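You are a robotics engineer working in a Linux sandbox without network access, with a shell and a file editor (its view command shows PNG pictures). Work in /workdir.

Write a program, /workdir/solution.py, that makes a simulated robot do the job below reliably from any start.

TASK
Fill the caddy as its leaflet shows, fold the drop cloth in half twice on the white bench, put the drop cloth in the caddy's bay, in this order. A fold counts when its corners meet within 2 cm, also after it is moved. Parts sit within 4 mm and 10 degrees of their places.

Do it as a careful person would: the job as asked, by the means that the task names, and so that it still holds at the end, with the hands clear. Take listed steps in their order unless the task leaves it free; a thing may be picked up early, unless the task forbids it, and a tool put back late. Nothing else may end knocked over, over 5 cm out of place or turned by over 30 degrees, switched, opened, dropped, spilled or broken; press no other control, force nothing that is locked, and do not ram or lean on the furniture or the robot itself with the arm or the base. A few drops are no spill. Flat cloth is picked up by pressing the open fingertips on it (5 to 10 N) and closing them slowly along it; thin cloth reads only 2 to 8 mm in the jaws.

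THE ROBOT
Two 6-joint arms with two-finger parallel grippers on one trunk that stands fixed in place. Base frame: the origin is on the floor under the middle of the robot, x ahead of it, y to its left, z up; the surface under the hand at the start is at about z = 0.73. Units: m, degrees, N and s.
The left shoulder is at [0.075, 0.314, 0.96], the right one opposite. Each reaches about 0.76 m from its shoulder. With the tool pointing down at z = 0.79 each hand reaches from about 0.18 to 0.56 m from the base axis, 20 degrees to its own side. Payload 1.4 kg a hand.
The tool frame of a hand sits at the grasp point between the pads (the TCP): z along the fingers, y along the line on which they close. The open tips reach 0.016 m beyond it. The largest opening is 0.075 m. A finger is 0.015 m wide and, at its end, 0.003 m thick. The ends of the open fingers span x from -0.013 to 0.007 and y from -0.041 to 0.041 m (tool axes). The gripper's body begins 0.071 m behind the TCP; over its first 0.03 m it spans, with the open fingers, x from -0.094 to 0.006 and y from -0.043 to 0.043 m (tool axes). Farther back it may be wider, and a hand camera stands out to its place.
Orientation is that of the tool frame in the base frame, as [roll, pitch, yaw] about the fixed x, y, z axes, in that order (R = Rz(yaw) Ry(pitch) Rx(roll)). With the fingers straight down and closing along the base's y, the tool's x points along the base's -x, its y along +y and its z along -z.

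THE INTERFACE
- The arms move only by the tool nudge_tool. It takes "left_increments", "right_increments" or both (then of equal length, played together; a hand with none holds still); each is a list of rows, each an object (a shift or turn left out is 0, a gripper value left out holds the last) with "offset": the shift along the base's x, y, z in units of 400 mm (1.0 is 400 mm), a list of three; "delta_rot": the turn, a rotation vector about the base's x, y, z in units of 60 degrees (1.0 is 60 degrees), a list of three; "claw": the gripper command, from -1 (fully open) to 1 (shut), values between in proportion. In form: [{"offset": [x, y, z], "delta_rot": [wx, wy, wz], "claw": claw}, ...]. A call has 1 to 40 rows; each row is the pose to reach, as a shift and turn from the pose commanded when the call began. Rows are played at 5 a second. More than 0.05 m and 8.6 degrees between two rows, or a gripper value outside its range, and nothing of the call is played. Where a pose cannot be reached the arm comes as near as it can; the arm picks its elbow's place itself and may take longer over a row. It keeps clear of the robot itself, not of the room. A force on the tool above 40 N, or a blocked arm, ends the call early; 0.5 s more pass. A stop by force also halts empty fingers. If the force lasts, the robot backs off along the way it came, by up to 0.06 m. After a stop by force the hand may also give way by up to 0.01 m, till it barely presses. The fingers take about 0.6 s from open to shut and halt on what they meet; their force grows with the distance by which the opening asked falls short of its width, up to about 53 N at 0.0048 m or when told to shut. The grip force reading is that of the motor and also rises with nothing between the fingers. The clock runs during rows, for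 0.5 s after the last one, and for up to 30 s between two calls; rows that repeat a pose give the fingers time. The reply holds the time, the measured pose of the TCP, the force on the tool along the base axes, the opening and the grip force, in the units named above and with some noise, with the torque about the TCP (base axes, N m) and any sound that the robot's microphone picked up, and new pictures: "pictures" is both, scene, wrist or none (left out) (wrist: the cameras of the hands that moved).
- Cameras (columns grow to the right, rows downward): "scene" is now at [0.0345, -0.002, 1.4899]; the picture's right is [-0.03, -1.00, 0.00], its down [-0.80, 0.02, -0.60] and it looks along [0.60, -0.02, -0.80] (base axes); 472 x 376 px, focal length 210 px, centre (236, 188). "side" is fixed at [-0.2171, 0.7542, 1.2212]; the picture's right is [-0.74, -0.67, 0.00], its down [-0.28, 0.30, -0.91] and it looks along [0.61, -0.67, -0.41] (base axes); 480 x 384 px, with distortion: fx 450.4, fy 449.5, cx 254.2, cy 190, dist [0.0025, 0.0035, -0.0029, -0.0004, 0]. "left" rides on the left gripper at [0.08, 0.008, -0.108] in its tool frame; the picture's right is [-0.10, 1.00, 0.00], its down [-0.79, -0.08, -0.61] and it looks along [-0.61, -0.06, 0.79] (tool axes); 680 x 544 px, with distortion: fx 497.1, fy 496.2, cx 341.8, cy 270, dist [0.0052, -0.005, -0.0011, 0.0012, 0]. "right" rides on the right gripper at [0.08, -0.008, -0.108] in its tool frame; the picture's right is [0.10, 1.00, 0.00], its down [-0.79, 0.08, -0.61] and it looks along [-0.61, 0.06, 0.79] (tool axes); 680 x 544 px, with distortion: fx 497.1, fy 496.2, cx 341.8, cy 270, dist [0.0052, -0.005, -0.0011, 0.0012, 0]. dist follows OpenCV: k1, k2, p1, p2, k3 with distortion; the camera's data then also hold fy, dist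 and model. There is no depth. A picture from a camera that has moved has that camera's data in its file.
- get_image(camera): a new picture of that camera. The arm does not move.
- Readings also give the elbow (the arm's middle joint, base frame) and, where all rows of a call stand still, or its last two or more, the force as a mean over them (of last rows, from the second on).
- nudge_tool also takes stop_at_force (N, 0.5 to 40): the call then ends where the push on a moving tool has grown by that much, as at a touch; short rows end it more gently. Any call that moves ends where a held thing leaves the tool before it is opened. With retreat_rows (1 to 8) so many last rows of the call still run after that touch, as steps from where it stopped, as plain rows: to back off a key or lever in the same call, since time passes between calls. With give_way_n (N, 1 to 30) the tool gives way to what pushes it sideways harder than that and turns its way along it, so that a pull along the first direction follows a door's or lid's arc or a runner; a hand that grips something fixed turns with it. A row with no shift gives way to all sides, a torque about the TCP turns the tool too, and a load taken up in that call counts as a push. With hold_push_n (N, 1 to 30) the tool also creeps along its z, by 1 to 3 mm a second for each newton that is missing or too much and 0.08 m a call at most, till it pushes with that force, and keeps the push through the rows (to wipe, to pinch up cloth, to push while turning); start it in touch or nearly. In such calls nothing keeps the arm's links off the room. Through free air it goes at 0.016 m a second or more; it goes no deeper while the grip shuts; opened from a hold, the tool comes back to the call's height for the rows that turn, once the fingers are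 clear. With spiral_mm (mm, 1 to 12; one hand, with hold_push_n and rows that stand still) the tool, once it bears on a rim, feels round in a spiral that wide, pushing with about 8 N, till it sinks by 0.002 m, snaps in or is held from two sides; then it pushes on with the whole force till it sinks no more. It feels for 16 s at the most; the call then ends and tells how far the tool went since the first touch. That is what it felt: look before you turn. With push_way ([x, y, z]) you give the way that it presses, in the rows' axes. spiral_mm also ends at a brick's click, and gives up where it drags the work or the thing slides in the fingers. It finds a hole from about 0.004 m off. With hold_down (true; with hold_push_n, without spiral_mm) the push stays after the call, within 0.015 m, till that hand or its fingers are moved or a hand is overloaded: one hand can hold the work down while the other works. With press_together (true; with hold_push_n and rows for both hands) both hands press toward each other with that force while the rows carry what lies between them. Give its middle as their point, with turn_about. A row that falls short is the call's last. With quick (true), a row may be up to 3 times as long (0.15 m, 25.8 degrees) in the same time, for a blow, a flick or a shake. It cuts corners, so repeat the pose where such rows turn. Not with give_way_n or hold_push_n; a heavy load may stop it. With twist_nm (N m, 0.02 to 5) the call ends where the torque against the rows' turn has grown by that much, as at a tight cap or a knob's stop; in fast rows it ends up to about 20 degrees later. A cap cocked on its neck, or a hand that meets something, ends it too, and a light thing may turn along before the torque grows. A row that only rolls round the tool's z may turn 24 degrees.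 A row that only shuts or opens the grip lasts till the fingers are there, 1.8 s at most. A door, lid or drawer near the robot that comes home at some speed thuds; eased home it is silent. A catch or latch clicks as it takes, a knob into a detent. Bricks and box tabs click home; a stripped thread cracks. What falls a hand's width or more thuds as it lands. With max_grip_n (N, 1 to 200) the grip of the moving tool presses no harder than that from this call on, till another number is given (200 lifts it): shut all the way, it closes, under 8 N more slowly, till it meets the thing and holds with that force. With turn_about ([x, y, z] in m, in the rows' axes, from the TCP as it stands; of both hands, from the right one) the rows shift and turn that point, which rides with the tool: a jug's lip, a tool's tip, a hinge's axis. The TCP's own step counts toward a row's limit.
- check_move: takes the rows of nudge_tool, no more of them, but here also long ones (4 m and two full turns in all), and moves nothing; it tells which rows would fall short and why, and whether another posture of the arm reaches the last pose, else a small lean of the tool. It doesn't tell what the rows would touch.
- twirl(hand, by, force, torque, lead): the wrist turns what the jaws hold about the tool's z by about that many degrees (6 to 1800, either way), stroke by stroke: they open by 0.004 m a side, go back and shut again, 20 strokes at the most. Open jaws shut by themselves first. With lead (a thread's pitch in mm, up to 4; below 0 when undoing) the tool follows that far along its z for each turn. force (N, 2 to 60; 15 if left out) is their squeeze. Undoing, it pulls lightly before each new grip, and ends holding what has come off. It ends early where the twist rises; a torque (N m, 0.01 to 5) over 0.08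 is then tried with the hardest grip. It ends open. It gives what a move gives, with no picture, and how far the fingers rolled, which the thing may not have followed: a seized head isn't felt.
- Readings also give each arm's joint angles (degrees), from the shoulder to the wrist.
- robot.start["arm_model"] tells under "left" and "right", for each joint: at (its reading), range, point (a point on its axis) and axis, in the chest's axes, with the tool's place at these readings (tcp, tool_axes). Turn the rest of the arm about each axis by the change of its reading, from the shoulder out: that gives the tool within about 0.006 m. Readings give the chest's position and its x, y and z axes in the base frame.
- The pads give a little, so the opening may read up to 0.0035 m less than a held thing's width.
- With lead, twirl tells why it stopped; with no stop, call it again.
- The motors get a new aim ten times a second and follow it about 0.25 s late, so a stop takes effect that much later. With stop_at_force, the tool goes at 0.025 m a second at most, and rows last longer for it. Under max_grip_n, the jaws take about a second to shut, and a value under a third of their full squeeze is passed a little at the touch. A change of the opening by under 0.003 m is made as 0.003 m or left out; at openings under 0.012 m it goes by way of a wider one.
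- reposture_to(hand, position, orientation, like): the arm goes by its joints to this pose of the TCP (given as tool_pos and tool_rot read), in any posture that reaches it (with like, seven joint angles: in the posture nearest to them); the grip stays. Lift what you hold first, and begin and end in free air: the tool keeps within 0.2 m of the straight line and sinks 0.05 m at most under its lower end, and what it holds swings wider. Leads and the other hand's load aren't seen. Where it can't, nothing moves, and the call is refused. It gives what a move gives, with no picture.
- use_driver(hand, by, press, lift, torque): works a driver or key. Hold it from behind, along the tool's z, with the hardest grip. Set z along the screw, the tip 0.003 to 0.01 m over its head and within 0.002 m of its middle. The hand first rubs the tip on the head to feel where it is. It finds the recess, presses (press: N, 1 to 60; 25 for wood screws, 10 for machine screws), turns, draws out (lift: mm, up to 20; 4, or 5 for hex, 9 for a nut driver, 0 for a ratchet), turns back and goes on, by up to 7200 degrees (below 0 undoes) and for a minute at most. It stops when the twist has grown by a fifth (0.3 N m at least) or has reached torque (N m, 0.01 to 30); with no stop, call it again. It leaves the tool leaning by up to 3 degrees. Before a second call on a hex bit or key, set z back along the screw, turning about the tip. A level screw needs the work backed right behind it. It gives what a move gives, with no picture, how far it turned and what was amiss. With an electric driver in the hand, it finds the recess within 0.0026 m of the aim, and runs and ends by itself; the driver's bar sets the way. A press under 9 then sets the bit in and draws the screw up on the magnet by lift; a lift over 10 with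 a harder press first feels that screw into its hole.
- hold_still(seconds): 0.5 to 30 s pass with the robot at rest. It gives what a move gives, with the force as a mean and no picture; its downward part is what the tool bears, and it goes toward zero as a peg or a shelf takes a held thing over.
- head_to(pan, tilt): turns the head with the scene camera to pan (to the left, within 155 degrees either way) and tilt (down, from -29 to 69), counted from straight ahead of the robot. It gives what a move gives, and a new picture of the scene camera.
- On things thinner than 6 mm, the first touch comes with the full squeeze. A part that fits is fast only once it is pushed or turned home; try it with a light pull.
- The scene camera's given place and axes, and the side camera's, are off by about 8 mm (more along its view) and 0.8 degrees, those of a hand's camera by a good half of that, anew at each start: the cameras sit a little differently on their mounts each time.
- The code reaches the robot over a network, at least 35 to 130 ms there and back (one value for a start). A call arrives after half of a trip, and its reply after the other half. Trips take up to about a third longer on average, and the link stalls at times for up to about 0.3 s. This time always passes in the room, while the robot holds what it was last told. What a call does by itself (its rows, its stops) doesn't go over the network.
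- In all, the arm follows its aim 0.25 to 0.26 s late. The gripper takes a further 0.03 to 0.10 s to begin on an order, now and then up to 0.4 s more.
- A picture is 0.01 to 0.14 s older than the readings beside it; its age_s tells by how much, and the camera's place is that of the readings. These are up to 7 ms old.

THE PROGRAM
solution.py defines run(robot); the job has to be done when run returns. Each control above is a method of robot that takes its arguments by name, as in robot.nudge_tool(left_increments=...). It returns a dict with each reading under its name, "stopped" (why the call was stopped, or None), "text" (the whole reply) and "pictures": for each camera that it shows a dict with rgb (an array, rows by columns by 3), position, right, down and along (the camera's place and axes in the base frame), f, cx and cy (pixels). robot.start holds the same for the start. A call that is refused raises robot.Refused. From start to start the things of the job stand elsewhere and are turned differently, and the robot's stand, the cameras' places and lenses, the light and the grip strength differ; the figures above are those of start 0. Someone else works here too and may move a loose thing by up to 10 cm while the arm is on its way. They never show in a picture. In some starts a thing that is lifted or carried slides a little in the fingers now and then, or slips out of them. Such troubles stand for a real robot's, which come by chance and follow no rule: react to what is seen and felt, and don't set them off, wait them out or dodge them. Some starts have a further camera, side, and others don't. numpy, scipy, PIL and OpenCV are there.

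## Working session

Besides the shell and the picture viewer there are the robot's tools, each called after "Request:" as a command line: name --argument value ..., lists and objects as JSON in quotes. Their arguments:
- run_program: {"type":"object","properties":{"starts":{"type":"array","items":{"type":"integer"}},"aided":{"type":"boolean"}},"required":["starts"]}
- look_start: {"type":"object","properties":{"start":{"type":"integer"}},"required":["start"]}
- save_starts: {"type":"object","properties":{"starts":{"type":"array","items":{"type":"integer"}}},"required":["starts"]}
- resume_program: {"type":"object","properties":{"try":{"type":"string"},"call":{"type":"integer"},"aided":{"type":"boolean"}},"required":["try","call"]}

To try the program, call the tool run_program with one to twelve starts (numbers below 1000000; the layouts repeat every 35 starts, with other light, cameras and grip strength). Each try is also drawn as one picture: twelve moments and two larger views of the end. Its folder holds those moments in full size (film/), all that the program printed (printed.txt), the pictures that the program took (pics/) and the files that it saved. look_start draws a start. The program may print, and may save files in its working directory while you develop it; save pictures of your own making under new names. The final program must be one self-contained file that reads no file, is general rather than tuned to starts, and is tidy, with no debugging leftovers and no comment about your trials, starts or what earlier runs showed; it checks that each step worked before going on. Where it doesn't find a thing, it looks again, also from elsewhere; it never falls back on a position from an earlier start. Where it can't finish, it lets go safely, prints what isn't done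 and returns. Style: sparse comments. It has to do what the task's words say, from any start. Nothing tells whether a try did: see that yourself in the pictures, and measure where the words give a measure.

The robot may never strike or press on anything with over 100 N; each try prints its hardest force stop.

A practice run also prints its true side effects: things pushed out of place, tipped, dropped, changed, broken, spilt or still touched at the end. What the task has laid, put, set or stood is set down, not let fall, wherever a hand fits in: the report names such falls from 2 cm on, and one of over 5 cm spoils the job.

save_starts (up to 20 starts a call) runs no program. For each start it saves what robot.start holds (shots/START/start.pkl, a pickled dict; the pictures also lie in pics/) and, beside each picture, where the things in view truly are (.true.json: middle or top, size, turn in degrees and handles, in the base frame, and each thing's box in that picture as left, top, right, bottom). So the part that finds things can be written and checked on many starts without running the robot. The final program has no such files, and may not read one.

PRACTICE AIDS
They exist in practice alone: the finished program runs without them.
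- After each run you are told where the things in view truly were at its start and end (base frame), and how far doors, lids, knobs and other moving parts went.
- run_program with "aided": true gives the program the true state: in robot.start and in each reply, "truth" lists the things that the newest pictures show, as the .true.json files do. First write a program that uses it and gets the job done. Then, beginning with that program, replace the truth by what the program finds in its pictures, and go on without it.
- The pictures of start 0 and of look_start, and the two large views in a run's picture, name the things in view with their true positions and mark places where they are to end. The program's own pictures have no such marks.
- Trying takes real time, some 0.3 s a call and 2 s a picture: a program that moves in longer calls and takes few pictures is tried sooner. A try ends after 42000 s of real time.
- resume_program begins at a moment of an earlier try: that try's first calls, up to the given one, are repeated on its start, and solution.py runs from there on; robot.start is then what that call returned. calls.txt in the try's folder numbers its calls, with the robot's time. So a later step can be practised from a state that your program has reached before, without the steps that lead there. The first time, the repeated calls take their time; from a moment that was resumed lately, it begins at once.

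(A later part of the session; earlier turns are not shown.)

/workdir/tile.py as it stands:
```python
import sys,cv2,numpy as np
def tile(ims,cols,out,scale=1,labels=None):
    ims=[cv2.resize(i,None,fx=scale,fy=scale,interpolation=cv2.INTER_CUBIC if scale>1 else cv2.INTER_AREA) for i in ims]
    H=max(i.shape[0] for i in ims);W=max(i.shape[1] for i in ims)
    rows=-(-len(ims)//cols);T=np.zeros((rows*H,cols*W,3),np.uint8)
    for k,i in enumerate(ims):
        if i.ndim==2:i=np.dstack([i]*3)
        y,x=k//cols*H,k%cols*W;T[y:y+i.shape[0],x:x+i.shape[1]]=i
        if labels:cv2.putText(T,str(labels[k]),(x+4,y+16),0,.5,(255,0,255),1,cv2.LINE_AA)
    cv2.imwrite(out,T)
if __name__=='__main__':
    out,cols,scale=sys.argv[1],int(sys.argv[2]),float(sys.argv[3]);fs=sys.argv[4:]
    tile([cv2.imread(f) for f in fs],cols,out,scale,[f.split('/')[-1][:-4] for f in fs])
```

```bash
cd /workdir && cat src/e_world.py src/f_hands.py src/p_cloth.py dev/rec.py dev/lib.py
```

```text
# ----------------------------------------------------------- room to move

class Part:
    """A paint pot (named by its colour) or a brush (numbered)."""

    def __init__(self, name, foot, axis=UP):
        self.name, self.foot, self.axis = name, np.array(foot, float), np.array(axis, float)
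        self.is_pot = name in PAINTS
        self.radius, self.length = (0.015, 0.044) if self.is_pot else (0.0075, 0.098)

    def __str__(self):
        return f'the {self.name} pot' if self.is_pot else f'brush {self.name + 1}'

    @property
    def upright(self):
        return self.axis[2] > 0.8

    @property
    def middle(self):
        return self.along(self.length / 2)

    def along(self, distance):
        return self.foot + np.multiply.outer(distance, self.axis)

    def moved(self, p, R):
        return Part(self.name, R @ self.foot + p, R @ self.axis)

    def seen_from(self, p, R):
        return Part(self.name, (self.foot - p) @ R, self.axis @ R)

    def distance(self, points):
        d = points - self.middle
        axial = d @ self.axis
        radial = np.sqrt(np.maximum((d * d).sum(-1) - axial ** 2, 0))
        return outside(np.stack([radial - self.radius, np.abs(axial) - self.length / 2], -1))

    def spheres(self):
        centres = self.along(np.linspace(self.radius, self.length - self.radius, int(self.length / self.radius)))
        return np.c_[centres, np.full(len(centres), 1.1 * self.radius)]


def outside(excess):
    return norm(np.maximum(excess, 0), axis=-1) + np.minimum(excess.max(-1), 0)


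def box_distance(points, low, high):
    return outside(np.maximum(np.subtract(low, points), np.subtract(points, high)))


@cache
def hand_spheres(width):
    """The hand as spheres (x, y, z, radius) in the tool frame."""
    spheres = [(80, 0, -108, 24), (45, 0, -125, 14), (-44, 0, -120, 34), (-44, 0, -165, 42)]
    spheres += [(x, y, -86, 17) for x in (-79, -55, -31, -8) for y in (-42, -14, 14, 42)]
    for z, front, thick in ((15, -5, 3), (8, -10, 4.5), (0, -17, 5.5), (-8, -24, 7), (-17, -32, 9), (-28, -42, 14),
                            (-40, -53, 19), (-52, -66, 24), (-64, -82, 24)):
        pad = [(x, 0) for x in np.linspace(front, 6.5, 2 + int(-front / 11))]
        back = [(6.5, thick), (front / 2, 0.7 * thick), (front, 0.3 * thick)]
        spheres += [(x, side * (500 * width + y), z, 0.5) for x, y in pad + back for side in (1, -1)]
    return np.array(spheres) / 1000


def placed(spheres, p, R):
    return spheres[:, :3] @ R.mT + p[..., None, :]


class World:
    """What is known about the bench."""

    def __init__(self, caddy, board, sheet):
        self.caddy, self.board, self.sheet = caddy, board, sheet
        self.parts = {i: self.brush_at_home(i) for i in range(3)}
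        self.done = set()

    def brush_at_home(self, i):
        return Part(i, self.board.world([0.052 * (i - 1), 0.105, Board.TOP]))

    def seat(self, name):
        """The part as it is to sit in the caddy."""
        return Part(name, self.caddy.world([*Caddy.HOLES[name][:2], Caddy.FLOOR]))

    def distance(self, points, skip=()):
        """From points to the nearest thing other than the bench top."""
        caddy, board, sheet = self.caddy.local(points), self.board.local(points), self.sheet.local(points)
        walls = np.maximum(box_distance(caddy, (-0.105, -0.078, -1), (0.105, 0.188, Caddy.RIM)),
                           -box_distance(caddy, (-0.1, -0.073, Caddy.FLOOR), (0.1, 0.183, 1)))
        leaflet = 0.82 * (Sheet.HALF[0] + 0.02 + 0.7 * sheet[..., 2] - sheet[..., 0])
        gaps = [walls, box_distance(caddy, (-0.105, -0.188, -1), (0.105, -0.078, Caddy.TOP)),
                box_distance(board, (-0.075, -0.145, -1), (0.075, 0.145, Board.TOP)),
                np.maximum(leaflet, np.abs(sheet[..., 1] + 0.03) - 0.27)]
        gaps += [box_distance(board - [x, 0.105, 0], (-0.015, -0.015, -1), (0.015, 0.015, 0.03)) for x in (-0.052, 0, 0.052)]
        gaps += [part.distance(points) for name, part in self.parts.items() if name not in skip]
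        return np.min(gaps, 0)

    def clearance(self, spheres, p, R, skip=()):
        points = placed(spheres, p, R)
        return (np.minimum(self.distance(points, skip), points[..., 2] - BENCH + 0.002) - spheres[:, 3]).min(-1)


def arm_spheres(base, q, width):
    """Centres and radii of spheres that cover an arm, for one or many postures."""
    p, R, (_, shoulder, elbow, knuckle, wrist, _), axes = forward(base, q)
    knob = elbow + 0.06 * unit(np.cross(knuckle - elbow, axes[2]))
    links = [(a + t * (b - a), r) for a, b, r in ((shoulder, elbow, 0.04), (knob, knuckle, 0.035)) for t in (0.2, 0.4, 0.6, 0.8)]
    links += [(elbow, 0.055), (knob, 0.048), (knuckle, 0.045), (wrist, 0.04), (wrist + 0.06 * axes[4], 0.038)]
    hand = hand_spheres(width)
    hand = hand[(hand[:, 3] > 0.01) | (np.arange(len(hand)) % 7 == 0)]
    centres = np.concatenate([np.stack([centre for centre, _ in links], -2), placed(hand, p, R)], -2)
    return centres, np.r_[[r for _, r in links], hand[:, 3]]


def arms_gap(postures, width):
    """Room between the arms: the lesser of the true one and the one that the robot reckons with."""
    gaps = []
    for true in (0, 1):
        (a, ra), (b, rb) = (arm_spheres(arm.base + true * arm.shift, q + true * arm.offsets, width) for arm, q in postures.items())
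        squares = (a * a).sum(-1)[..., None] + (b * b).sum(-1)[..., None, :] - 2 * a @ b.mT
        gaps.append((np.sqrt(np.abs(squares)) - ra[:, None] - rb).min((-1, -2)))
    return np.minimum(*gaps)


def trunk_clearance(arm, p, R, width=OPEN):
    """Distance to the zone round its trunk that the robot itself keeps the hand out of."""
    spheres = hand_spheres(width)
    points = placed(spheres, *forward(arm.base, arm.joints(p, R))[:2])
    slab = box_distance(points, (-1, -0.45, 0.77), (0.168, 0.45, 0.895))
    shoulder = Part.distance(SHOULDER_ZONE, points - arm.base)
    return (np.minimum(slab, shoulder) - spheres[:, 3]).min(-1)


SHOULDER_ZONE = Part(0, [0, 0, 0.8])
SHOULDER_ZONE.radius, SHOULDER_ZONE.length = 0.085, 0.4


class Worker(Body):
    """Moves about the bench and looks at it."""

    def __init__(self, robot):
        super().__init__(robot)
        self.world, self.sightings = None, []

    def picture(self, arm):
        return View(self.robot.get_image(camera=arm.name)['pictures'][arm.name], arm).hide_gripper()

    def parking(self, arm):
        out = radians(72) * arm.side
        return at_height(arm.base + 0.33 * level(out), 0.98), hand_frame(out, 0.1)

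    def route(self, arm, pose, load=None, start=None):
        """The lowest joint path to the pose that keeps clear of everything."""
        spheres = hand_spheres(max(arm.opening, arm.width))
        spheres = spheres if load is None else np.vstack([spheres, load.spheres()])
        skip = () if load is None else (load.name,)
        start = arm.q if start is None else start
        ends = arm.pose(start), pose
        best = -1, None
        for z in np.arange(min(ends[0][0][2], pose[0][2]), 1.02, 0.025):
            over = [arm.raised(p, R, z) for p, R in ends]
            try:
                rise = arm.line(over[:1], start)
                across = arm.arc(over[1], rise[-1])
                path = np.vstack([rise, across, arm.line([pose], across[-1])])
            except Trouble:
                continue
            p, R = arm.pose(path)
            wanted = np.minimum(0.02, 0.25 * np.minimum(norm(p - p[0], axis=1), norm(p - p[-1], axis=1)))
            margin = np.minimum(self.world.clearance(spheres, p, R, skip) - wanted, trunk_clearance(arm, p, R, arm.opening))
            margin = margin.min() - min(0, margin[0], margin[-1])
            best = max(best, (margin, path), key=lambda option: option[0])
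            if margin >= -0.001:
                break
        if best[0] < -0.015:
            raise Trouble(f'no free way for the {arm.name} hand')
        return best[1]

    def travel(self, goals, load=None, speed=1.0, **options):
        return self.move({arm: self.route(arm, pose, load) for arm, pose in goals.items()}, speed, **options)

    def park(self, *arms):
        away = {arm: self.parking(arm) for arm in arms if norm(arm.pose()[0] - self.parking(arm)[0]) > 0.05}
        if away:
            self.travel(away)

    def viewpoint(self, arm, target, distance, swing, pitch, lowest=0.9, row=130):
        """The usable pose nearest to one that shows target in that row, swing degrees off the arm's direction."""
        swings, pitches, distances = (a.ravel() for a in np.meshgrid(
            np.arange(-60, 61, 15), np.arange(-25, 46, 10), np.arange(-0.09, 0.16, 0.03)))
        R = hand_frame(bearing(target - arm.base) + radians(swing + swings), radians(pitches))
        ray = R @ arm.eye[1] @ unit(np.array([0, (row - 270) / 497, 1]))
        p = target - ray * (distance + distances)[:, None] - R @ arm.eye[0]
        cost = np.abs(swings) / 30 + np.abs(pitches - pitch) / 20 + np.abs(distances) / 0.05
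        cost += 100 * ((arm.slack(p, R) < 0.08) | (p[:, 2] < lowest) | (trunk_clearance(arm, p, R) < 0.02))
        cost += 100 * (self.world.clearance(hand_spheres(OPEN), p, R) < 0.03) + 100 * (np.abs(bearing(p - arm.base)) > 1.6)
        best = cost.argmin()
        return (p[best], R[best]) if cost[best] < 100 else None

    def overview(self):
        """Rough places of caddy, board and cloth from the head camera."""
        self.move({arm: arm.arc(self.parking(arm)) for arm in self.arms}, openings={arm: OPEN for arm in self.arms})
        for pan, tilt in ((0, 56), (-12, 50), (12, 62)):
            view = View(self.call('head_to', pan=pan, tilt=tilt)['pictures']['scene'])
            found = [find_landmark(Caddy([0.47, -0.35, 0]), view, radians(np.arange(0, 360, 6))),
                     find_landmark(Board([0.42, 0.28, 0]), view, radians(np.arange(-180, 0, 6))),
                     find_landmark(Sheet([0.45, 0.05, 0]), view, radians(np.arange(-24, 25, 4)))]
            if min(share for _, share in found) > 0.35:
                return World(*(mark for mark, _ in found))
        raise Trouble('caddy, board and cloth were not all found')

    def survey(self):
        """Calibrate both arms on the landmarks. Gives the pictures taken."""
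        world = self.world
        holes, board, sheet = world.caddy.world([0, -0.12, 0.02]), world.board.frame[0], world.sheet
        wishes = {self.left: [(board + [-0.06, 0, 0], 0.42, 0, -15), (board + [-0.14, 0.02, 0], 0.36, 10, -25),
                              (board + [0.03, 0.03, 0], 0.36, 50, -5), (board + [0.17, 0.02, 0], 0.36, 0, -15),
                              (board + [0.13, 0, 0], 0.32, -50, 5), (board + [0.1, -0.03, 0], 0.3, 30, 25),
                              (sheet.world([0.08, 0.05, 0]), 0.34, 0, 25), (sheet.world([-0.13, 0.12, 0]), 0.33, -30, 5)],
                  self.right: [(holes, 0.36, 0, -5), (holes, 0.26, -45, 5), (holes, 0.22, 0, 35), (holes, 0.24, 45, 15),
                               (sheet.world([-0.1, -0.08, 0]), 0.33, 20, 5), (sheet.world([0.1, -0.08, 0]), 0.32, -20, 25),
                               (holes, 0.2, 15, -15), (world.caddy.frame[0], 0.36, -15, 15)]}
        shots = {arm: [] for arm in self.arms}
        for pair in zip(*wishes.values()):
            goals = {arm: self.viewpoint(arm, *wish) or self.parking(arm) for arm, wish in zip(wishes, pair)}
            if goals[self.left][0][1] - goals[self.right][0][1] < 0.25:
                goals[self.right] = self.parking(self.right)
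            self.move({arm: arm.arc(pose) for arm, pose in goals.items()}, rest=1, pictures='wrist')
            for arm in goals:
                shots[arm].append((self.reply['pictures'][arm.name], arm.q))
        views, sheets = {}, {}
        for arm, mark in zip(self.arms, (world.board, world.caddy)):
            if not calibrate_eye(arm, [picture for picture, _ in shots[arm]]):
                raise Trouble(f'the {arm.name} camera does not show its fingers')
            views[arm] = [View(picture, arm, q).hide_gripper() for picture, q in shots[arm]]
            if calibrate_arm(arm, views[arm], mark) < 150:
                raise Trouble(f'the {arm.name} camera does not show its landmark')
            sheets[arm] = sweep(sheet, views[arm], 0.04, 0.004, radians(np.arange(-4, 5)), 4)[0][1]
        self.sightings = [s for arm, mark in zip(self.arms, (world.board, world.caddy))
                          for view in views[arm] for s in sight(view, [mark])]
        for arm in self.arms:
            self.sightings += [(view, sheet, *rest) for view in views[arm] for _, _, *rest in sight(view, [sheets[arm]], 5)]
        views, landmarks = sum(views.values(), []), [world.caddy, world.board, sheet]
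        for scale in (20, 6, 2):
            adjust(self.sightings, self.arms, landmarks, scale)
        for reach in (5, 3, 2):
            self.sightings = [s for view in views for s in sight(view, landmarks, reach)]
            adjust(self.sightings, self.arms, landmarks, reach / 4)
        world.parts = {i: world.brush_at_home(i) for i in range(3)}
        return views


# ------------------------------------------------------------------- cloth

def attitude(heading, lean, towards=None):
    """A hand's heading, and the level vector by which its fingers lean."""
    return np.r_[heading, lean * level(heading if towards is None else towards)[:2]]


def attitude_of(R):
    lean = np.arccos(-R[2, 2]) * unit(R[:2, 2])
    return np.r_[bearing(-turn([-lean[1], lean[0], 0]) @ R[:, 0]), lean]


def tip_pose(tips, attitudes):
    """Tool poses whose fingertips rest on these points."""
    heading, x, y = np.moveaxis(attitudes, -1, 0)
    R = turn(np.stack([y, -x, 0 * x], -1)) @ hand_frame(heading, 0)
    return tips - R @ [0.001, 0, 0.0145] + UP * 0.0055 * np.abs(R[..., 2, :1]), R


def fit_attitudes(world, tips, wishes, weights, width, rolls=None):
    """Hand attitudes along the ways of the fingertips, as near to the wishes as reach and room allow.

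    With rolls, the closing lines keep these slopes. Gives the poses and the worst shortfall in metres.
    """
    arms, wish = list(tips), np.array(list(wishes.values()))
    spheres = hand_spheres(width)
    spheres = spheres[spheres[:, 2] < -0.01]

    def shortfalls(attitudes):
        poses = {arm: tip_pose(tips[arm], a) for arm, a in zip(arms, attitudes)}
        postures = {arm: arm.joints(*pose) for arm, pose in poses.items()}
        lacks = [0.025 - arms_gap(postures, width)] if len(arms) > 1 else []
        for arm, (p, R) in poses.items():
            lacks += [*(0.1 * (0.16 - margins(postures[arm]))).T, 0.016 - trunk_clearance(arm, p, R, width),
                      0.018 - world.clearance(spheres, p, R)]
        return np.maximum(lacks, 0), poses

    def residuals(x):
        attitudes = wish + (x - 10).reshape(wish.shape)
        lacks, poses = shortfalls(attitudes)
        slopes = [30 * (poses[arm][1][:, 2, 1] - roll) for arm, roll in (rolls or {}).items()]
        bends = 2 * np.diff(attitudes - wish, axis=1, prepend=(attitudes - wish)[:, :1])
        return np.vstack([150 * lacks, *slopes, *((attitudes - wish) * weights).mT, *bends.mT]).T.ravel()

    x = np.full(wish.size, 10.0)
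    count = wish.shape[1]
    near = np.eye(count) + np.eye(count, k=-1)
    pattern = np.tile(np.kron(near, np.ones((len(residuals(x)) // count, 3))), len(arms))
    x = least_squares(residuals, x, jac_sparsity=pattern, bounds=(8.9, 11.1), diff_step=1e-3, max_nfev=40, ftol=1e-3).x
    lacks, poses = shortfalls(wish + (x - 10).reshape(wish.shape))
    return poses, lacks.max()


# ---- development harness (not part of the final program)
import os, pickle, time, traceback
np.set_printoptions(precision=4, suppress=True, linewidth=170)
START = int(os.getcwd().split('start')[-1]) if 'start' in os.getcwd() else -1
_LOG = None
def log(*a):
    global _LOG
    if _LOG is None: _LOG = open('log.txt', 'w') if START >= 0 else __import__('sys').stdout
    print(*a, file=_LOG, flush=True)
class Recorder:
    def __init__(s, robot):
        s._r = robot; s.start = robot.start; s.Refused = robot.Refused; s.n = 0
        s.f = open('calls.pkl', 'wb'); s._dump('start', {}, robot.start); s.truth = {}; s._truth(robot.start)
    def _truth(s, r):
        t = r.get('truth') or []
        if isinstance(t, dict): t = t.get('things', [])
        if t: s.fresh = t
        for x in t: s.truth[x['name']] = x
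    def _dump(s, name, k, r):
        r = dict(r)
        if r.get('pictures'): r['pictures'] = {c: {**p, 'rgb': cv2.imencode('.png', np.asarray(p['rgb']), [cv2.IMWRITE_PNG_COMPRESSION, 1])[1]} for c, p in r['pictures'].items()}
        pickle.dump((name, k, r), s.f); s.f.flush()
    def __getattr__(s, name):
        def call(**k):
            r = getattr(s._r, name)(**k); s.n += 1; s._dump(name, k, r); s._truth(r); return r
        return call
def state_of(w):
    return dict(arms=[{k: v for k, v in a.__dict__.items()} for a in w.arms], marks=[m.place for m in (w.world.caddy, w.world.board, w.world.sheet)],
                parts={k: (p.foot, p.axis) for k, p in w.world.parts.items()}, done=w.world.done)
def dump_state(w, name='state'):
    pickle.dump(state_of(w), open(f'{name}.pkl', 'wb')); log('state', name, 'after call', w.robot.n)
def load_state(cls, robot, path):
    d = pickle.load(open(path, 'rb')); w = cls.__new__(cls); w.robot = robot; w.reply = robot.start; w.sightings = []
    w.left, w.right = w.arms = Arm.__new__(Arm), Arm.__new__(Arm)
    for a, s in zip(w.arms, d['arms']): a.__dict__.update(s)
    w.world = World(*(k(p) for k, p in zip((Caddy, Board, Sheet), d['marks'])))
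    w.world.parts = {k: Part(k, *v) for k, v in d['parts'].items()}; w.world.done = d['done']
    return w
def corners_now(w, cams=('scene', 'side')):
    for c in cams:
        try: w.robot.get_image(camera=c)
        except Exception: pass
    t = w.robot.truth.get('drop cloth', {}); return np.array(t.get('own_corners', np.zeros((4, 3)))), t.get('top_z'), t.get('lies_open')
def note(w, tag, *arms):
    for a in arms or w.arms:
        p, R = a.pose(); log(w.robot.n, tag, a.name, 'p', p, 'pitch %.1f' % np.degrees(np.arccos(-R[2, 2])), 'F', a.force, 'w %.4f g %.1f' % (a.width, w.reply[a.name + '_grip_force']), 'stop', w.reply['stopped'])
STIFF = np.array([80, 80, 80, 10, 10, 10.])
def push_aim(a, F):
    p, R, o, ax = forward(a.base, a.q + a.offsets); tau = np.cross(ax, p + R[:, 2] * .014 - o) @ F
    return a.q + a.lag[:, 0] + tau / STIFF + a.lag[:, 1] * np.clip(tau / STIFF / a.lag[:, 1], -1, 1)
def fresh_state(cls, robot):
    w = load_state(cls, robot, f'/workdir/states/s{START}.pkl')
    for a in w.arms:
        a.read(robot.start); a.forget_aim(); a.opening = OPEN; a.lag[:, 1] = radians([0.25, 1.1, 0.8, 0.6, 0.7, 0.7])
    if type(robot).__name__ == 'Fake': robot.arms = {a.name: a for a in w.arms}
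    return w
import sys,glob,pickle,json,os,time
sys.path[:0]=['/workdir']
from tile import tile
for _f in sorted(glob.glob('/workdir/src/*.py')): exec(compile(open(_f).read(),_f,'exec'))
np.set_printoptions(precision=4,suppress=True,linewidth=170)
def bgr(a): return np.ascontiguousarray(np.clip(a,0,255).astype(np.uint8)[...,::-1])
def shot(s): return pickle.load(open(f'/workdir/shots/{s}/start.pkl','rb'))
def truth(s): return json.load(open(f'/workdir/shots/{s%35}/pics/000_scene.true.json'))['things']
def dots(v,uv,col=(255,0,255),r=1,k=1):
    for u in np.reshape(uv,(-1,2)):
        if np.abs(u).max()<5000: cv2.circle(v,(int(((u[0]+.5)*k-.5)*16),int(((u[1]+.5)*k-.5)*16)),int(16*r),col,-1,cv2.LINE_AA,4)
def rect(view,o,ex,ey,nx,ny):
    i,j=np.meshgrid(np.arange(nx),np.arange(ny))
    v,s=view.sample(view.project(np.asarray(o)+i[...,None]*np.asarray(ex)+j[...,None]*np.asarray(ey)));return v,s
def calls(run,pics=True):
    d=glob.glob(f'/workdir/runs/{run}')[0];out=[]
    with open(d+'/calls.pkl','rb') as f:
        while True:
            try:out.append(pickle.load(f))
            except (EOFError,pickle.UnpicklingError):break
    return out
def decode(r):
    r=dict(r)
    if r.get('pictures'):r['pictures']={c:{**p,'rgb':cv2.imdecode(p['rgb'],1)} for c,p in r['pictures'].items()}
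    return r
class EndOfLog(BaseException):pass
class Replay:
    class Refused(Exception):pass
    def __init__(s,run):s.c=calls(run);s.start=decode(s.c[0][2]);s.n=0;s.truth={};s._truth(s.start)
    def _truth(s,r):
        t=r.get('truth') or []
        if isinstance(t,dict):t=t.get('things',[])
        if t:s.fresh=t
        for x in t:s.truth[x['name']]=x
    def __getattr__(s,name):
        if name.startswith('_'):raise AttributeError(name)
        def call(**k):
            s.n+=1
            if s.n>=len(s.c) or s.c[s.n][0]!=name:raise EndOfLog(f'{s.n} wanted {name}')
            s._truth(s.c[s.n][2]);return decode(s.c[s.n][2])
        return call
def log(*a):print(*a)
def true_marks(s):
    T={t['name']:t for t in truth(s)};oc=np.array(T['drop cloth']['own_corners']);c=T['paint caddy'];b=T['brown project board']
    return Caddy([*c['centre'][:2],radians(c['yaw'])]),Board([*b['centre'][:2],radians(b['yaw'])]),Sheet([*oc.mean(0)[:2],bearing(oc[3]+oc[2]-oc[0]-oc[1])])
def gauge(world,s):
    "p,R taking true coordinates to the program's"
    A=np.array([m.frame[0] for m in true_marks(s)[:2]]);B=np.array([world.caddy.frame[0],world.board.frame[0]])
    R=about(UP,bearing(B[1]-B[0])-bearing(A[1]-A[0]));return B[1]-R@A[1],R
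def surveyed(run):
    w=Worker(Replay(run));w.world=w.overview();views=w.survey();return w,views
```

```bash
cd /workdir && cat dev/x9.py dev/x2.py dev/fake.py dev/dry.py dev/grid.py mk.sh
```

```text
if 'Fake' not in globals(): Fake = int
def setup(robot):
    w = fresh_state(Worker, Recorder(robot)); oc = np.array(w.robot.truth['drop cloth']['own_corners'])
    true = Sheet([*oc.mean(0)[:2], bearing(oc[3] + oc[2] - oc[0] - oc[1])]); sh = Sheet(w.world.sheet.place)
    w.mine = lambda p: sh.world(true.local(np.array(p)))
    for c in PAINTS:
        t = w.robot.truth.get(c + ' paint pot')
        if t and not isinstance(robot, Fake): w.world.parts[c] = Part(c, w.mine(t['centre']) - [0, 0, .022])
    return w
def show(w, tag, cams=('scene',)):
    c, top, op = corners_now(w, cams); log('   CLOTH', tag, w.robot.n, 't %.0f' % w.reply['time'], c.round(3).tolist(), top, op); return w.mine(c)
def plan(w, tips, wishes, *a, **k):
    t = time.time(); poses, lack = fit_attitudes(w.world, tips, wishes, *a, **k)
    dev = lambda R, wish: (lambda d: '%d/%d' % (np.degrees(wrap(d[0])), np.degrees(norm(d[1:]))))(attitude_of(R) - wish)
    log('   GAPS %.3f' % lack, ' | '.join(' '.join(dev(R[i], wishes[arm][i]) for i in ((-1,) if len(R) < 3 else (3, 6, 9, -1))) for arm, (p, R) in poses.items()))
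    if lack > .012: raise Trouble('lack')
    return poses
class Nip:
    def __init__(s, a, point, heading, opening, lean, inward=None, tilt=0):
        radial = bearing(point - a.base); s.a, s.point, s.opening, s.slide, s.roll = a, point, opening, np.zeros(3), 0
        s.heading = radial + wrap(heading - radial); s.wish = attitude(s.heading, radians(lean))
        if inward is not None:
            t = radians(tilt); s.slide = opening / 2 * (inward * (2 - cos(t)) - UP * sin(t)); s.roll = np.sign(inward @ level(heading + pi / 2)) * sin(t); s.wish[1:] += t * inward[:2]
def pinch(w, nips, force=6, rows=6, least=0):
    arms = [n.a for n in nips]
    poses = plan(w, {n.a: n.point - np.outer([1, 0], n.slide) for n in nips}, {n.a: [n.wish] * 2 for n in nips}, [3, .5, .5], .04, {n.a: n.roll for n in nips})
    for n in nips: n.pose = tip_pose(n.point - n.slide, attitude_of(poses[n.a][1][1]))
    at = lambda dz, out=0: {n.a: n.a.raised(n.pose[0] + out * n.a.side * NORTH, n.pose[1], n.pose[0][2] + dz) for n in nips}
    if max(norm(a.pose()[0] - p) for a, (p, R) in at(0).items()) > .07: w.travel(at(.05, .03 * (len(nips) - 1)), openings={n.a: n.opening for n in nips})
    w.reach(at(.015), tries=1, openings={n.a: n.opening for n in nips}); w.reach(at(.006), .0015, speed=.25, pictures='wrist'); note(w, 'over', *arms)
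    log('   goal', [n.pose[0] for n in nips], [round(n.opening, 4) for n in nips])
    q0 = {a: a.aim - a.q for a in arms}
    w.move({a: a.line([(p - .004 * UP, R)]) for a, (p, R) in at(0).items()}, .15, free=False); note(w, 'touched', *arms)
    for attempt in range(3):
        goal = {a: push_aim(a, -force * UP) for a in arms}; left = {n.a: min(1, n.a.width / n.opening) for n in nips}
        w.send({a: list(np.linspace(a.aim, goal[a], 4)[1:]) for a in arms}, {a: min(a.width, n.opening) for a, n in zip(arms, nips)}); note(w, 'pressed', *arms)
        dq = {n.a: n.a.joints(n.a.pose()[0] + n.slide * left[n.a], n.a.pose()[1]) - n.a.q for n in nips}; k = max(2, round(rows * max(left.values()))); t = np.arange(1, k + 1) / k
        ok = w.send({a: list(goal[a] + np.outer(t, dq[a])) for a in arms}, {n.a: n.opening * left[n.a] * (1 - t) for n in nips}); note(w, 'closed', *arms)
        if ok: break
    if arms[-1].width < least:
        show(w, 'thin', (arms[-1].name,)); w.send({a: [a.aim] * rows for a in arms}, {n.a: n.opening * np.arange(1, rows + 1) / rows for n in nips}); w.send({a: list(np.linspace(a.aim, a.q + a.lag[:, 0], 3)) for a in arms})
        w.move({a: a.line([at(.02)[a]]) for a in arms}, .4, pictures='wrist'); show(w, 'undone'); return False
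    if ok: w.send({a: list(np.linspace(a.aim, a.q + a.lag[:, 0], 3)) for a in arms}, pictures='wrist')
    note(w, 'eased', *arms); return True
def tip_now(a): p, R = a.pose(); return p + R @ [.001, 0, .0145]
def drape(w, arms, hang, goal, way, spin, back=20, stretch=0, floor=BENCH, high=0, lead=.05, drag=.015, vary=False):
    tips = np.array([tip_now(a) for a in arms]); mid = tips.mean(0); offs = (tips - mid) * [1, 1, 0]; offs += unit(offs) * stretch / 2
    begin = goal - way * (hang + drag + .5 * lead); top = max(floor + hang + .024, high); bent = at_height(begin + way * lead, floor + hang - .018); end = at_height(goal, floor + .009)
    keys = [(at_height(mid, z), 0) for z in (mid[2], BENCH + .25 * hang, BENCH + .65 * hang, BENCH + hang + .024)]
    keys += [(at_height(mid + t * (begin - mid), top), t) for t in (.33, .66, 1)] + [(at_height(begin, floor + hang + .012), 1)]
    keys += [(bent + t * (end - bent), 1) for t in (0, .25, .5, .75, 1)]
    way_of = {a: np.array([c + about(UP, spin * t) @ off for c, t in keys]) for a, off in zip(arms, offs)}; wishes = {}
    for a in arms:
        now = attitude_of(a.pose()[1]); now[0] = bearing(tip_now(a) - a.base) + wrap(now[0] - bearing(tip_now(a) - a.base))
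        wishes[a] = np.array([[now[0] + spin * t, *((about(UP, spin * t) @ [*now[1:], 0])[:2] - radians(back) * way[:2] * np.clip((k - 8) / 4, 0, 1))] for k, (c, t) in enumerate(keys)])
    weights = np.full((len(keys), 3), .4); weights[:, 0] = .8; weights[0] = 10; weights[6:9] = 1.2, .8, .8
    poses = plan(w, way_of, wishes, weights, 0.); first = 1
    for last, speed in ((4, .5), (7, .5), (9, .25), (13, .4)):
        if last == 7 and vary:
            for more in (.008, -.008, 0):
                w.move({a: a.line([(p[3] + more / 2 * unit(off), R[3])]) for (a, (p, R)), off in zip(poses.items(), offs)}, .3); note(w, 'arc 5', *arms); show(w, 'arc', ('side',))
        w.move({a: a.line(list(zip(p[first:last], R[first:last]))) for a, (p, R) in poses.items()}, speed, rest=2 * (last == 7), pictures='both' if last != 9 else 'scene'); note(w, 'arc %d' % last, *arms); first = last
        show(w, 'arc', ('side',) if last != 13 else ('scene',))
        if last == 4 and min(a.width for a in arms) < .0007: raise Trouble('lost')
    w.grip({a: .024 for a in arms}, 2)
    out = {a: (a.pose()[0] - .025 * a.pose()[1][:, 2] + .012 * way, a.pose()[1]) for a in arms}
    w.move({a: a.line([a.raised(*pose, pose[0][2] + dz) for dz in (.001, .05)]) for a, pose in out.items()}, .4, pictures='wrist')
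def room(w):
    b = w.world.board.world([[x, y, 0] for x in (-.075, .075) for y in (-.145, .145)]); c = w.world.caddy.world([[x, y, 0] for x in (-.105, .105) for y in (-.188, .188)])
    return c[:, 1].max(), b[:, 1].min()
THETA = float(os.environ.get('THETA', 52)); CX = float(os.environ.get('CX', .405))
def fold1(w, size, drag):
    sh = w.world.sheet; hx, hy = Sheet.HALF; ex, ey = sh.frame[1].T[:2]; w.park(*w.arms); low, high = room(w)
    C = np.array([max(CX, sh.place[0] - .075), np.clip(0, low + .18, high - .18), BENCH]); m = w.mirror = -1 if C[1] > 0 else 1; way = level(m * radians(THETA)); spin = m * radians(THETA) - sh.place[2]
    pinch(w, [Nip(a, sh.world([0, a.side * (hy - .016), .001]), bearing(-a.side * ey), size, 15) for a in w.arms]); show(w, 'pinched')
    drape(w, w.arms, hx - .014, C + way * .085, way, spin, lead=.04, drag=drag)
    c = show(w, 'FOLD1', ('side', 'scene')); log('   FOLD1 errors', size, [np.round([(p - q) @ way, (p - q) @ np.cross(UP, way), p[2] - q[2]], 3) for p, q in ((c[0], c[3]), (c[1], c[2]))], 'centre off', ((c.mean(0) + .1 * way - C) @ np.c_[way, np.cross(UP, way)]).round(3))
    if isinstance(w.robot, Fake): c = np.array([C - .1 * way + s * hy * np.cross(UP, way) for s in (1, -1, -1, 1)]) + .003 * UP
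    if max(norm(c[0] - c[3]), norm(c[1] - c[2])) > .045: raise Trouble('fold 1 too bad')
    for target in (-.08, .06):
        w.travel({a: w.viewpoint(a, C + target * way * a.side * m + a.side * .1 * np.cross(UP, way), .33, 0, 10, lowest=.88) if a.side * m * target < 0 else w.parking(a) for a in w.arms}, pictures='both'); show(w, 'look1', ())
    return c
def fold2(w, c, size, inside, force, drag):
    side = unit((c[3] - c[2]) * [1, 1, 0]); way = np.cross(side, UP); mid = at_height((c[2] + c[3]) / 2, BENCH + .001); strip = (c[0] + c[1] - c[2] - c[3]) @ way / 2
    at_crest, at_open = (w.left, w.right) if way[1] > 0 else (w.right, w.left); m = w.mirror; w.park(*w.arms)
    for more in (0, .006, .012):
        if pinch(w, [Nip(at_crest, mid + (.176 + strip / 2) * way + .002 * UP, bearing(-way), .044, 25), Nip(at_open, mid + (max(strip, 0) + inside + more) * way, bearing(way), size, 25)], force + 600 * more, least=.0029 * (more < .01)): break
    show(w, 'pinched')
    low, high = room(w); C = np.array([max(.40, w.world.sheet.place[0] - .08), max(-.03, low + .15), BENCH]); way2 = level(m * radians(-10))
    drape(w, [at_crest, at_open], .134, C + way2 * .06, way2, m * radians(80) - bearing(way), lead=.04, drag=drag)
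    c = show(w, 'FOLD2', ('side', 'scene')); inward = level(m * radians(80)); log('   FOLD2 spread %.3f' % max(norm(p - q) for p in c for q in c), ((c - c.mean(0)) @ np.c_[way2, inward, UP] * 1000).round().astype(int).tolist(), 'off', ((c.mean(0) - C) @ np.c_[way2, inward]).round(3))
    if isinstance(w.robot, Fake): c = np.array([C - .073 * way2 - .1 * inward] * 4)
    w.travel({w.left: w.viewpoint(w.left, c.mean(0) + .07 * way2 + .1 * inward, .33, 0, 10, lowest=.86), w.right: w.parking(w.right)}, pictures='both'); show(w, 'look2', ()); w.park(w.left)
    return c, way2, inward
def carry(w, c, along, inward, inside, force, tilt):
    if max(norm(p - q) for p in c for q in c) > .05: raise Trouble('fold 2 too bad')
    a = w.right; cad = w.world.caddy; u = unit(.147 * along + .199 * inward); corner = at_height(c.mean(0), BENCH + .0005); corner += u * ((c - corner) @ u).min()
    w.travel({a: w.viewpoint(a, corner + .03 * along + .04 * inward, .28, 0, 0, lowest=.84)}, pictures='wrist'); show(w, 'packet')
    bay = cad.world([0, .055, 0]); best = []; hang = .247 - .035; r0, r1 = bearing(corner - a.base), bearing(bay - a.base)
    for flip in (1, -1):
        laid = inward if flip > 0 else inward - 2 * (inward @ u) * u
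        for k in (0, 1):
            for s in (1, -1):
                spin = cad.place[2] + pi / 2 + k * pi - bearing(laid); way = -flip * about(UP, spin) @ u
                h0 = r0 + wrap(bearing(u) + s * pi / 2 - r0); h1 = r1 + wrap(h0 + spin - r1)
                best.append((max(abs(h0 - r0), abs(h1 - r1)) + .1 * abs(h1 - h0) + 8 * max(0, norm((bay + .08 * way - a.base)[:2]) - .55) + 8 * max(0, norm((bay - .13 * way - a.base)[:2]) - .5), way, h0, h1))
    _, way, h0, h1 = min(best, key=lambda b: b[0])
    for attempt in range(2):
        n = Nip(a, corner + inside * u, h0, inside + .012, 0, u, tilt); pinch(w, [n], force, 7); show(w, 'pinched'); p, R = a.pose()
        w.move({a: a.line([(p + .04 * UP, R)])}, .4, pictures='wrist'); note(w, 'lifted', a); c = show(w, 'lifted'); log('   HELD', (inside, force, tilt), (1000 * (c[:, 2] - BENCH)).round())
        if attempt or c[:, 2].min() > BENCH + .008 or isinstance(w.robot, Fake): break
        w.move({a: a.line([(p + .008 * UP - .02 * u, R)])}, .3); w.grip({a: .04}, 3); w.move({a: a.line([(p + .012 * UP - .045 * u, R), (p + .04 * UP - .045 * u, R)])}, .3, pictures='wrist'); c = show(w, 'back')
        log('   BACK', ((c - corner) @ np.c_[u, np.cross(UP, u), UP] * 1000).round().astype(int).tolist()); corner = at_height(c[c[:, 2].argmin()], BENCH + .0005); inside, force, tilt = .06, 10, 10
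    drape(w, [a], hang, bay + way * .085, way, h1 - h0, 15, floor=BENCH + .008, high=BENCH + hang + .06, lead=.02, drag=-.005)
    c = show(w, 'BAY', ('side', 'scene')); log('   BAY spread %.3f' % max(norm(p - q) for p in c for q in c), (1000 * (cad.local(c) - [0, .055, 0])).round().astype(int).tolist())
    w.travel({a: w.viewpoint(a, bay, .36, 0, 0, lowest=.88)}, pictures='wrist'); show(w, 'end')
PLANS = {1: ((.042, .03), (.044, .018, 10, .045), (.058, 6, 5)), 2: ((.042, .02), (.044, .018, 10, .035), (.058, 6, 10)),
         3: ((.042, .03), (.04, .018, 10, .055), (.058, 6, 20)), 5: ((.042, .03), (.044, .022, 8, .045), (.045, 6, 10)),
         6: ((.038, .02), (.04, .016, 10, .045), (.058, 10, 7)), 7: ((.042, .04), (.044, .018, 10, .03), (.058, 3, 10)),
         9: ((.042, .03), (.038, .022, 10, .045), (.05, 6, 30)), 12: ((.042, .04), (.044, .014, 12, .055), (.06, 10, 14)),
         13: ((.042, .02), (.044, .018, 7, .045), (.05, 6, 6)), 16: ((.042, .03), (.048, .018, 10, .035), (.06, 4, 3))}
def run(robot):
    w = setup(robot); t0 = time.time(); w.robot.head_to(pan=0, tilt=60); P = PLANS[START]
    try: carry(w, *fold2(w, fold1(w, *P[0]), *P[1]), *P[2])
    except Exception: log(traceback.format_exc()); print('ERR')
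    log('real %.0f' % (time.time() - t0))
def fold_test(w, opening, inside, how):
    sh = w.world.sheet; hx, hy = Sheet.HALF; tips = {}; ori = {}
    for a in w.arms:
        tips[a] = sh.world([hx - .014, a.side * (hy - inside - opening / 2), .001])
        for pitch in np.arange(20, 52, 2):
            hd = bearing(tips[a] - a.base) * .3
            if a.slack(*tip_pose(tips[a] + [0, 0, -.005], hd, radians(pitch))) > .06: break
        ori[a] = hd, radians(pitch); log(a.name, tips[a], np.degrees(ori[a]))
    at = lambda dz: {a: tip_pose(tips[a] + dz * UP, *ori[a]) for a in w.arms}
    w.travel(at(.04), openings={a: opening for a in w.arms}); w.reach(at(.012), pictures='wrist'); note(w, 'over')
    w.reach(at(-.002), tries=1, speed=.15, free=False); note(w, 'touch'); log(corners_now(w))
    if how == 'hold':
        w.grip({a: opening for a in w.arms}, 8, hold_push_n=7, push_way=[0, 0, -1], pictures='wrist'); note(w, 'pressed'); log(w.reply['text'][-300:])
        w.grip({a: 0 for a in w.arms}, 10, hold_push_n=7, push_way=[0, 0, -1], pictures='wrist'); note(w, 'closed')
        for a in w.arms: a.forget_aim()
    else:
        q0 = {a: a.aim for a in w.arms}; goal = {a: push_aim(a, -how * UP) for a in w.arms}
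        for a in w.arms: log('overdrive', forward(a.base, goal[a])[0] - forward(a.base, a.q)[0], np.degrees(goal[a] - a.q))
        w.send({a: list(np.linspace(a.aim, goal[a], 5)[1:]) + [goal[a]] * 3 for a in w.arms}, pictures='wrist'); note(w, 'pressed')
        w.grip({a: 0 for a in w.arms}, 10, pictures='wrist'); note(w, 'closed')
        w.send({a: list(np.linspace(a.aim, q0[a], 4)[1:]) for a in w.arms}); note(w, 'eased')
    log(corners_now(w))
    w.move({a: a.line([tip_pose(tips[a] + [-.015, 0, .05], *ori[a])]) for a in w.arms}, .3, pictures='wrist'); note(w, 'lifted'); log(corners_now(w))
    def pose(a, t):
        L = hx - .014; tip = sh.world([L * cos(t), a.side * (hy - inside - opening / 2 - .003), .008 + .8 * L * sin(t)])
        return tip_pose(tip, ori[a][0] * (1 - t / pi), ori[a][1] + (radians(END) - ori[a][1]) * t / pi)
    END = 5 if sh.place[0] > .47 else -18
    for ts in ((.5, .8, 1.1, 1.4, 1.7), (2, 2.3, 2.6, 2.85), (3, pi)):
        w.move({a: a.line([pose(a, t) for t in ts]) for a in w.arms}, .4, pictures='wrist'); note(w, 'arc'); log(corners_now(w))
    w.grip({a: .03 for a in w.arms}, 4); log(corners_now(w))
    w.move({a: a.line([(a.pose()[0] + [0, 0, .12], a.pose()[1])]) for a in w.arms}, .4, pictures='wrist')
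    w.park(*w.arms); log(corners_now(w))

def brush_test(w):
    a = w.left; W = w.world
    for i, spot, h in ((2, W.sheet.world([-.03, 0, .001]), .075), (1, W.board.world([.03, -.07, .012]), .075), (0, W.sheet.world([.05, -.06, .001]), .055)):
        b = W.parts[i]; R = hand_frame(bearing(b.foot - a.base), radians(28)); p = b.along(h)
        w.travel({a: (p + .05 * UP, R)}, openings={a: .034}); w.reach({a: (p + .035 * UP, R)}, pictures='wrist'); w.reach({a: (p, R)}, .001, speed=.25, pictures='wrist'); note(w, 'at', a)
        w.grip({a: 0}, 3, max_grip_n=20, pictures='wrist'); note(w, 'grip', a)
        load = b.seen_from(*a.pose()); log(load.foot, load.axis)
        w.move({a: a.line([(p + .035 * UP, R)])}, .2, pictures='wrist'); note(w, 'lift', a)
        R2 = about(UP, bearing(spot - a.base) - bearing(b.foot - a.base)); R2 = R2 @ turn(np.cross(R @ load.axis, UP)) @ R; p2 = spot - R2 @ load.foot
        w.travel({a: (p2 + .025 * UP, R2)}, load); w.reach({a: (p2 + .006 * UP, R2)}, .001, speed=.25, pictures='wrist'); note(w, 'over', a)
        for dz in (.003, 0, -.003):
            w.reach({a: (p2 + dz * UP, R2)}, tries=1, speed=.1, free=False); note(w, 'down %.4f' % (p2[2] + dz), a)
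        w.grip({a: .034}, 6, pictures='wrist'); note(w, 'open', a)
        w.move({a: a.line([(p2 + .06 * UP, R2)])}, .25, pictures='wrist'); W.parts[i] = Part(i, spot); corners_now(w, ('side',))
        log([(t['centre'], t['tilt']) for t in w.robot.fresh if 'brush' in t['name']])
    w.park(a); w.call('hold_still', seconds=3); corners_now(w, ('scene',)); log([(t['centre'], t['tilt']) for t in w.robot.fresh if 'brush' in t['name']])

def run(robot):
    w = load_state(Worker, Recorder(robot), f'/workdir/states/s{START}.pkl')
    try:
        {6: lambda: fold_test(w, .04, .005, 'hold'), 13: lambda: fold_test(w, .04, .005, 6), 9: lambda: fold_test(w, .04, -.01, 6), 12: lambda: brush_test(w)}[START]()
    except Exception:
        log(traceback.format_exc()); print('ERR')
# ideal robot for dry runs of a driver: exec after lib.py
class Fake:
    class Refused(Exception): pass
    def __init__(s, start):
        s.start = shot(start); s.r = {k: v for k, v in s.start.items()}; s.t = 0; s.n = 0
        s.pose = {h: (np.array(s.r[h + '_tool_pos']), Rotation.from_euler('xyz', s.r[h + '_tool_rot'], degrees=True).as_matrix()) for h in ('left', 'right')}
        s.truth = {t['name']: t for t in truth(start)}; s.fresh = truth(start)
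    def floor(s, h, p, R):
        a = getattr(s, 'arms', {}).get(h)
        if a is None: return 0
        p, R = a.pose(inverse(a.base, p, R)); return BENCH + .001 - (p + R @ [0, 0, .0145])[2]
    def nudge_tool(s, **k):
        for h in ('left', 'right'):
            rows = k.get(h + '_increments')
            if rows:
                p, R = s.pose[h]; r = rows[-1]; s.pose[h] = p, R = p + .4 * np.array(r['offset']), turn(np.array(r['delta_rot']) * pi / 3) @ R
                s.r[h + '_tool_pos'] = p + UP * max(0, s.floor(h, p, R)); s.r[h + '_tool_rot'] = Rotation.from_matrix(R).as_euler('xyz', degrees=True); s.r[h + '_width'] = max(.003, (1 - r['claw']) / 2 * OPEN); n = len(rows)
        s.t += n * .2 + .6; s.n += 1
        return {**s.r, 'time': s.t, 'stopped': None, 'text': ''}
    def __getattr__(s, name):
        if name.startswith('_'): raise AttributeError(name)
        return lambda **k: {**s.r, 'time': s.t, 'stopped': None, 'text': ''}
exec(open('/workdir/dev/lib.py').read()); exec(open('/workdir/dev/fake.py').read()); exec(open('/workdir/dev/rec.py').read()); exec(open('/workdir/dev/%s.py'%sys.argv[1]).read())
Recorder=lambda r:r
lines=[]
def log(*a): lines.append(' '.join(map(str,a)))
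for START in [int(x) for x in sys.argv[2:]] or PLANS:
    lines.clear(); f=Fake(START); run(f); print(START,'t %.0f'%f.t, ' ## '.join(l[-200:].strip().replace('GAPS 0.0','').replace(', ',',') for l in lines if 'Trace' in l or 'GAPS' in l))
# grid.py runprefix cam tag1,tag2.. starts... : one row per start+cam; pictures at the calls whose log line has the tag
exec(open('/workdir/dev/lib.py').read())
import re
pre,cams,tags=sys.argv[1],sys.argv[2].split(','),sys.argv[3].split(',');W=int(os.environ.get('W',320));crop=[int(x) for x in os.environ.get('CROP','90,0,590,330').split(',')]
rows=[]
for s in sys.argv[4:]:
    C=calls(f'{pre}_start{s}');L=open(f'/workdir/runs/{pre}_start{s}/log.txt').read().split('\n')
    for cam in cams:
        row=[]
        for tag in tags:
            tag,*rest=tag.split(':');off=int(rest[0]) if rest else 0;k=int(rest[1]) if len(rest)>1 else 0
            ns=sorted({int(l.split()[0]) for l in L if re.match(r'\d+ '+tag,l)}|{int(l.split()[2]) for l in L if l.strip().startswith('CLOTH '+tag+' ')}); k=k%max(len(ns),1)
            im=np.zeros((10,10,3),np.uint8)
            if len(ns)>k:
                j=min(ns[k]+off,len(C)-1)
                while j>0 and cam not in (C[j][2].get('pictures') or {}): j-=1
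                im=cv2.imdecode(C[j][2]['pictures'][cam]['rgb'],1)[...,::-1][crop[1]:crop[3],crop[0]:crop[2]]
                im=np.clip(im*(170/np.percentile(im,75)),0,255).astype(np.uint8)
            im=cv2.resize(im,(W,W*(crop[3]-crop[1])//(crop[2]-crop[0])),interpolation=cv2.INTER_AREA).copy();cv2.putText(im,f'{s}{cam[0]} {tag}',(3,14),0,.45,(0,0,255),1);row.append(im)
        rows.append(np.hstack(row))
cv2.imwrite(os.environ.get('O','/tmp/s.png'),np.vstack(rows))
#!/bin/bash
# mk.sh driver : src + dev harness + experiment driver -> solution.py
cat /workdir/src/*.py /workdir/dev/rec.py /workdir/dev/$1.py > /workdir/solution.py && python -m py_compile /workdir/solution.py
```

```bash
cd /workdir
ls runs start0 start0/pics; cat start0/pics/000_scene.true.json | head -c 3500
```

```text
runs:
002_start0
003_start0
003_start1
003_start7
004_start0
004_start1
005_start0
005_start1
005_start12
005_start13
005_start16
005_start2
005_start3
005_start4
005_start5
005_start6
005_start7
005_start9
006_start13
007_start1
007_start12
007_start13
007_start2
007_start6
008_start1
008_start12
008_start13
008_start16
008_start2
008_start3
008_start6
008_start9
009_start1
010_start1
010_start12
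010_start13
010_start16
010_start2
010_start3
010_start6
010_start9
011_start1
011_start13
011_start16
011_start2
011_start3
011_start5
011_start6
011_start9
012_start1
012_start12
012_start13
012_start16
012_start2
012_start3
012_start5
012_start6
012_start7
012_start9
013_start1
013_start12
013_start13
013_start16
013_start2
013_start3
013_start5
013_start6
013_start7
013_start9

start0:
pics

start0/pics:
000_left.json
000_left.png
000_right.json
000_right.png
000_scene.json
000_scene.png
000_side.json
000_side.pngcat: start0/pics/000_scene.true.json: No such file or directory
```

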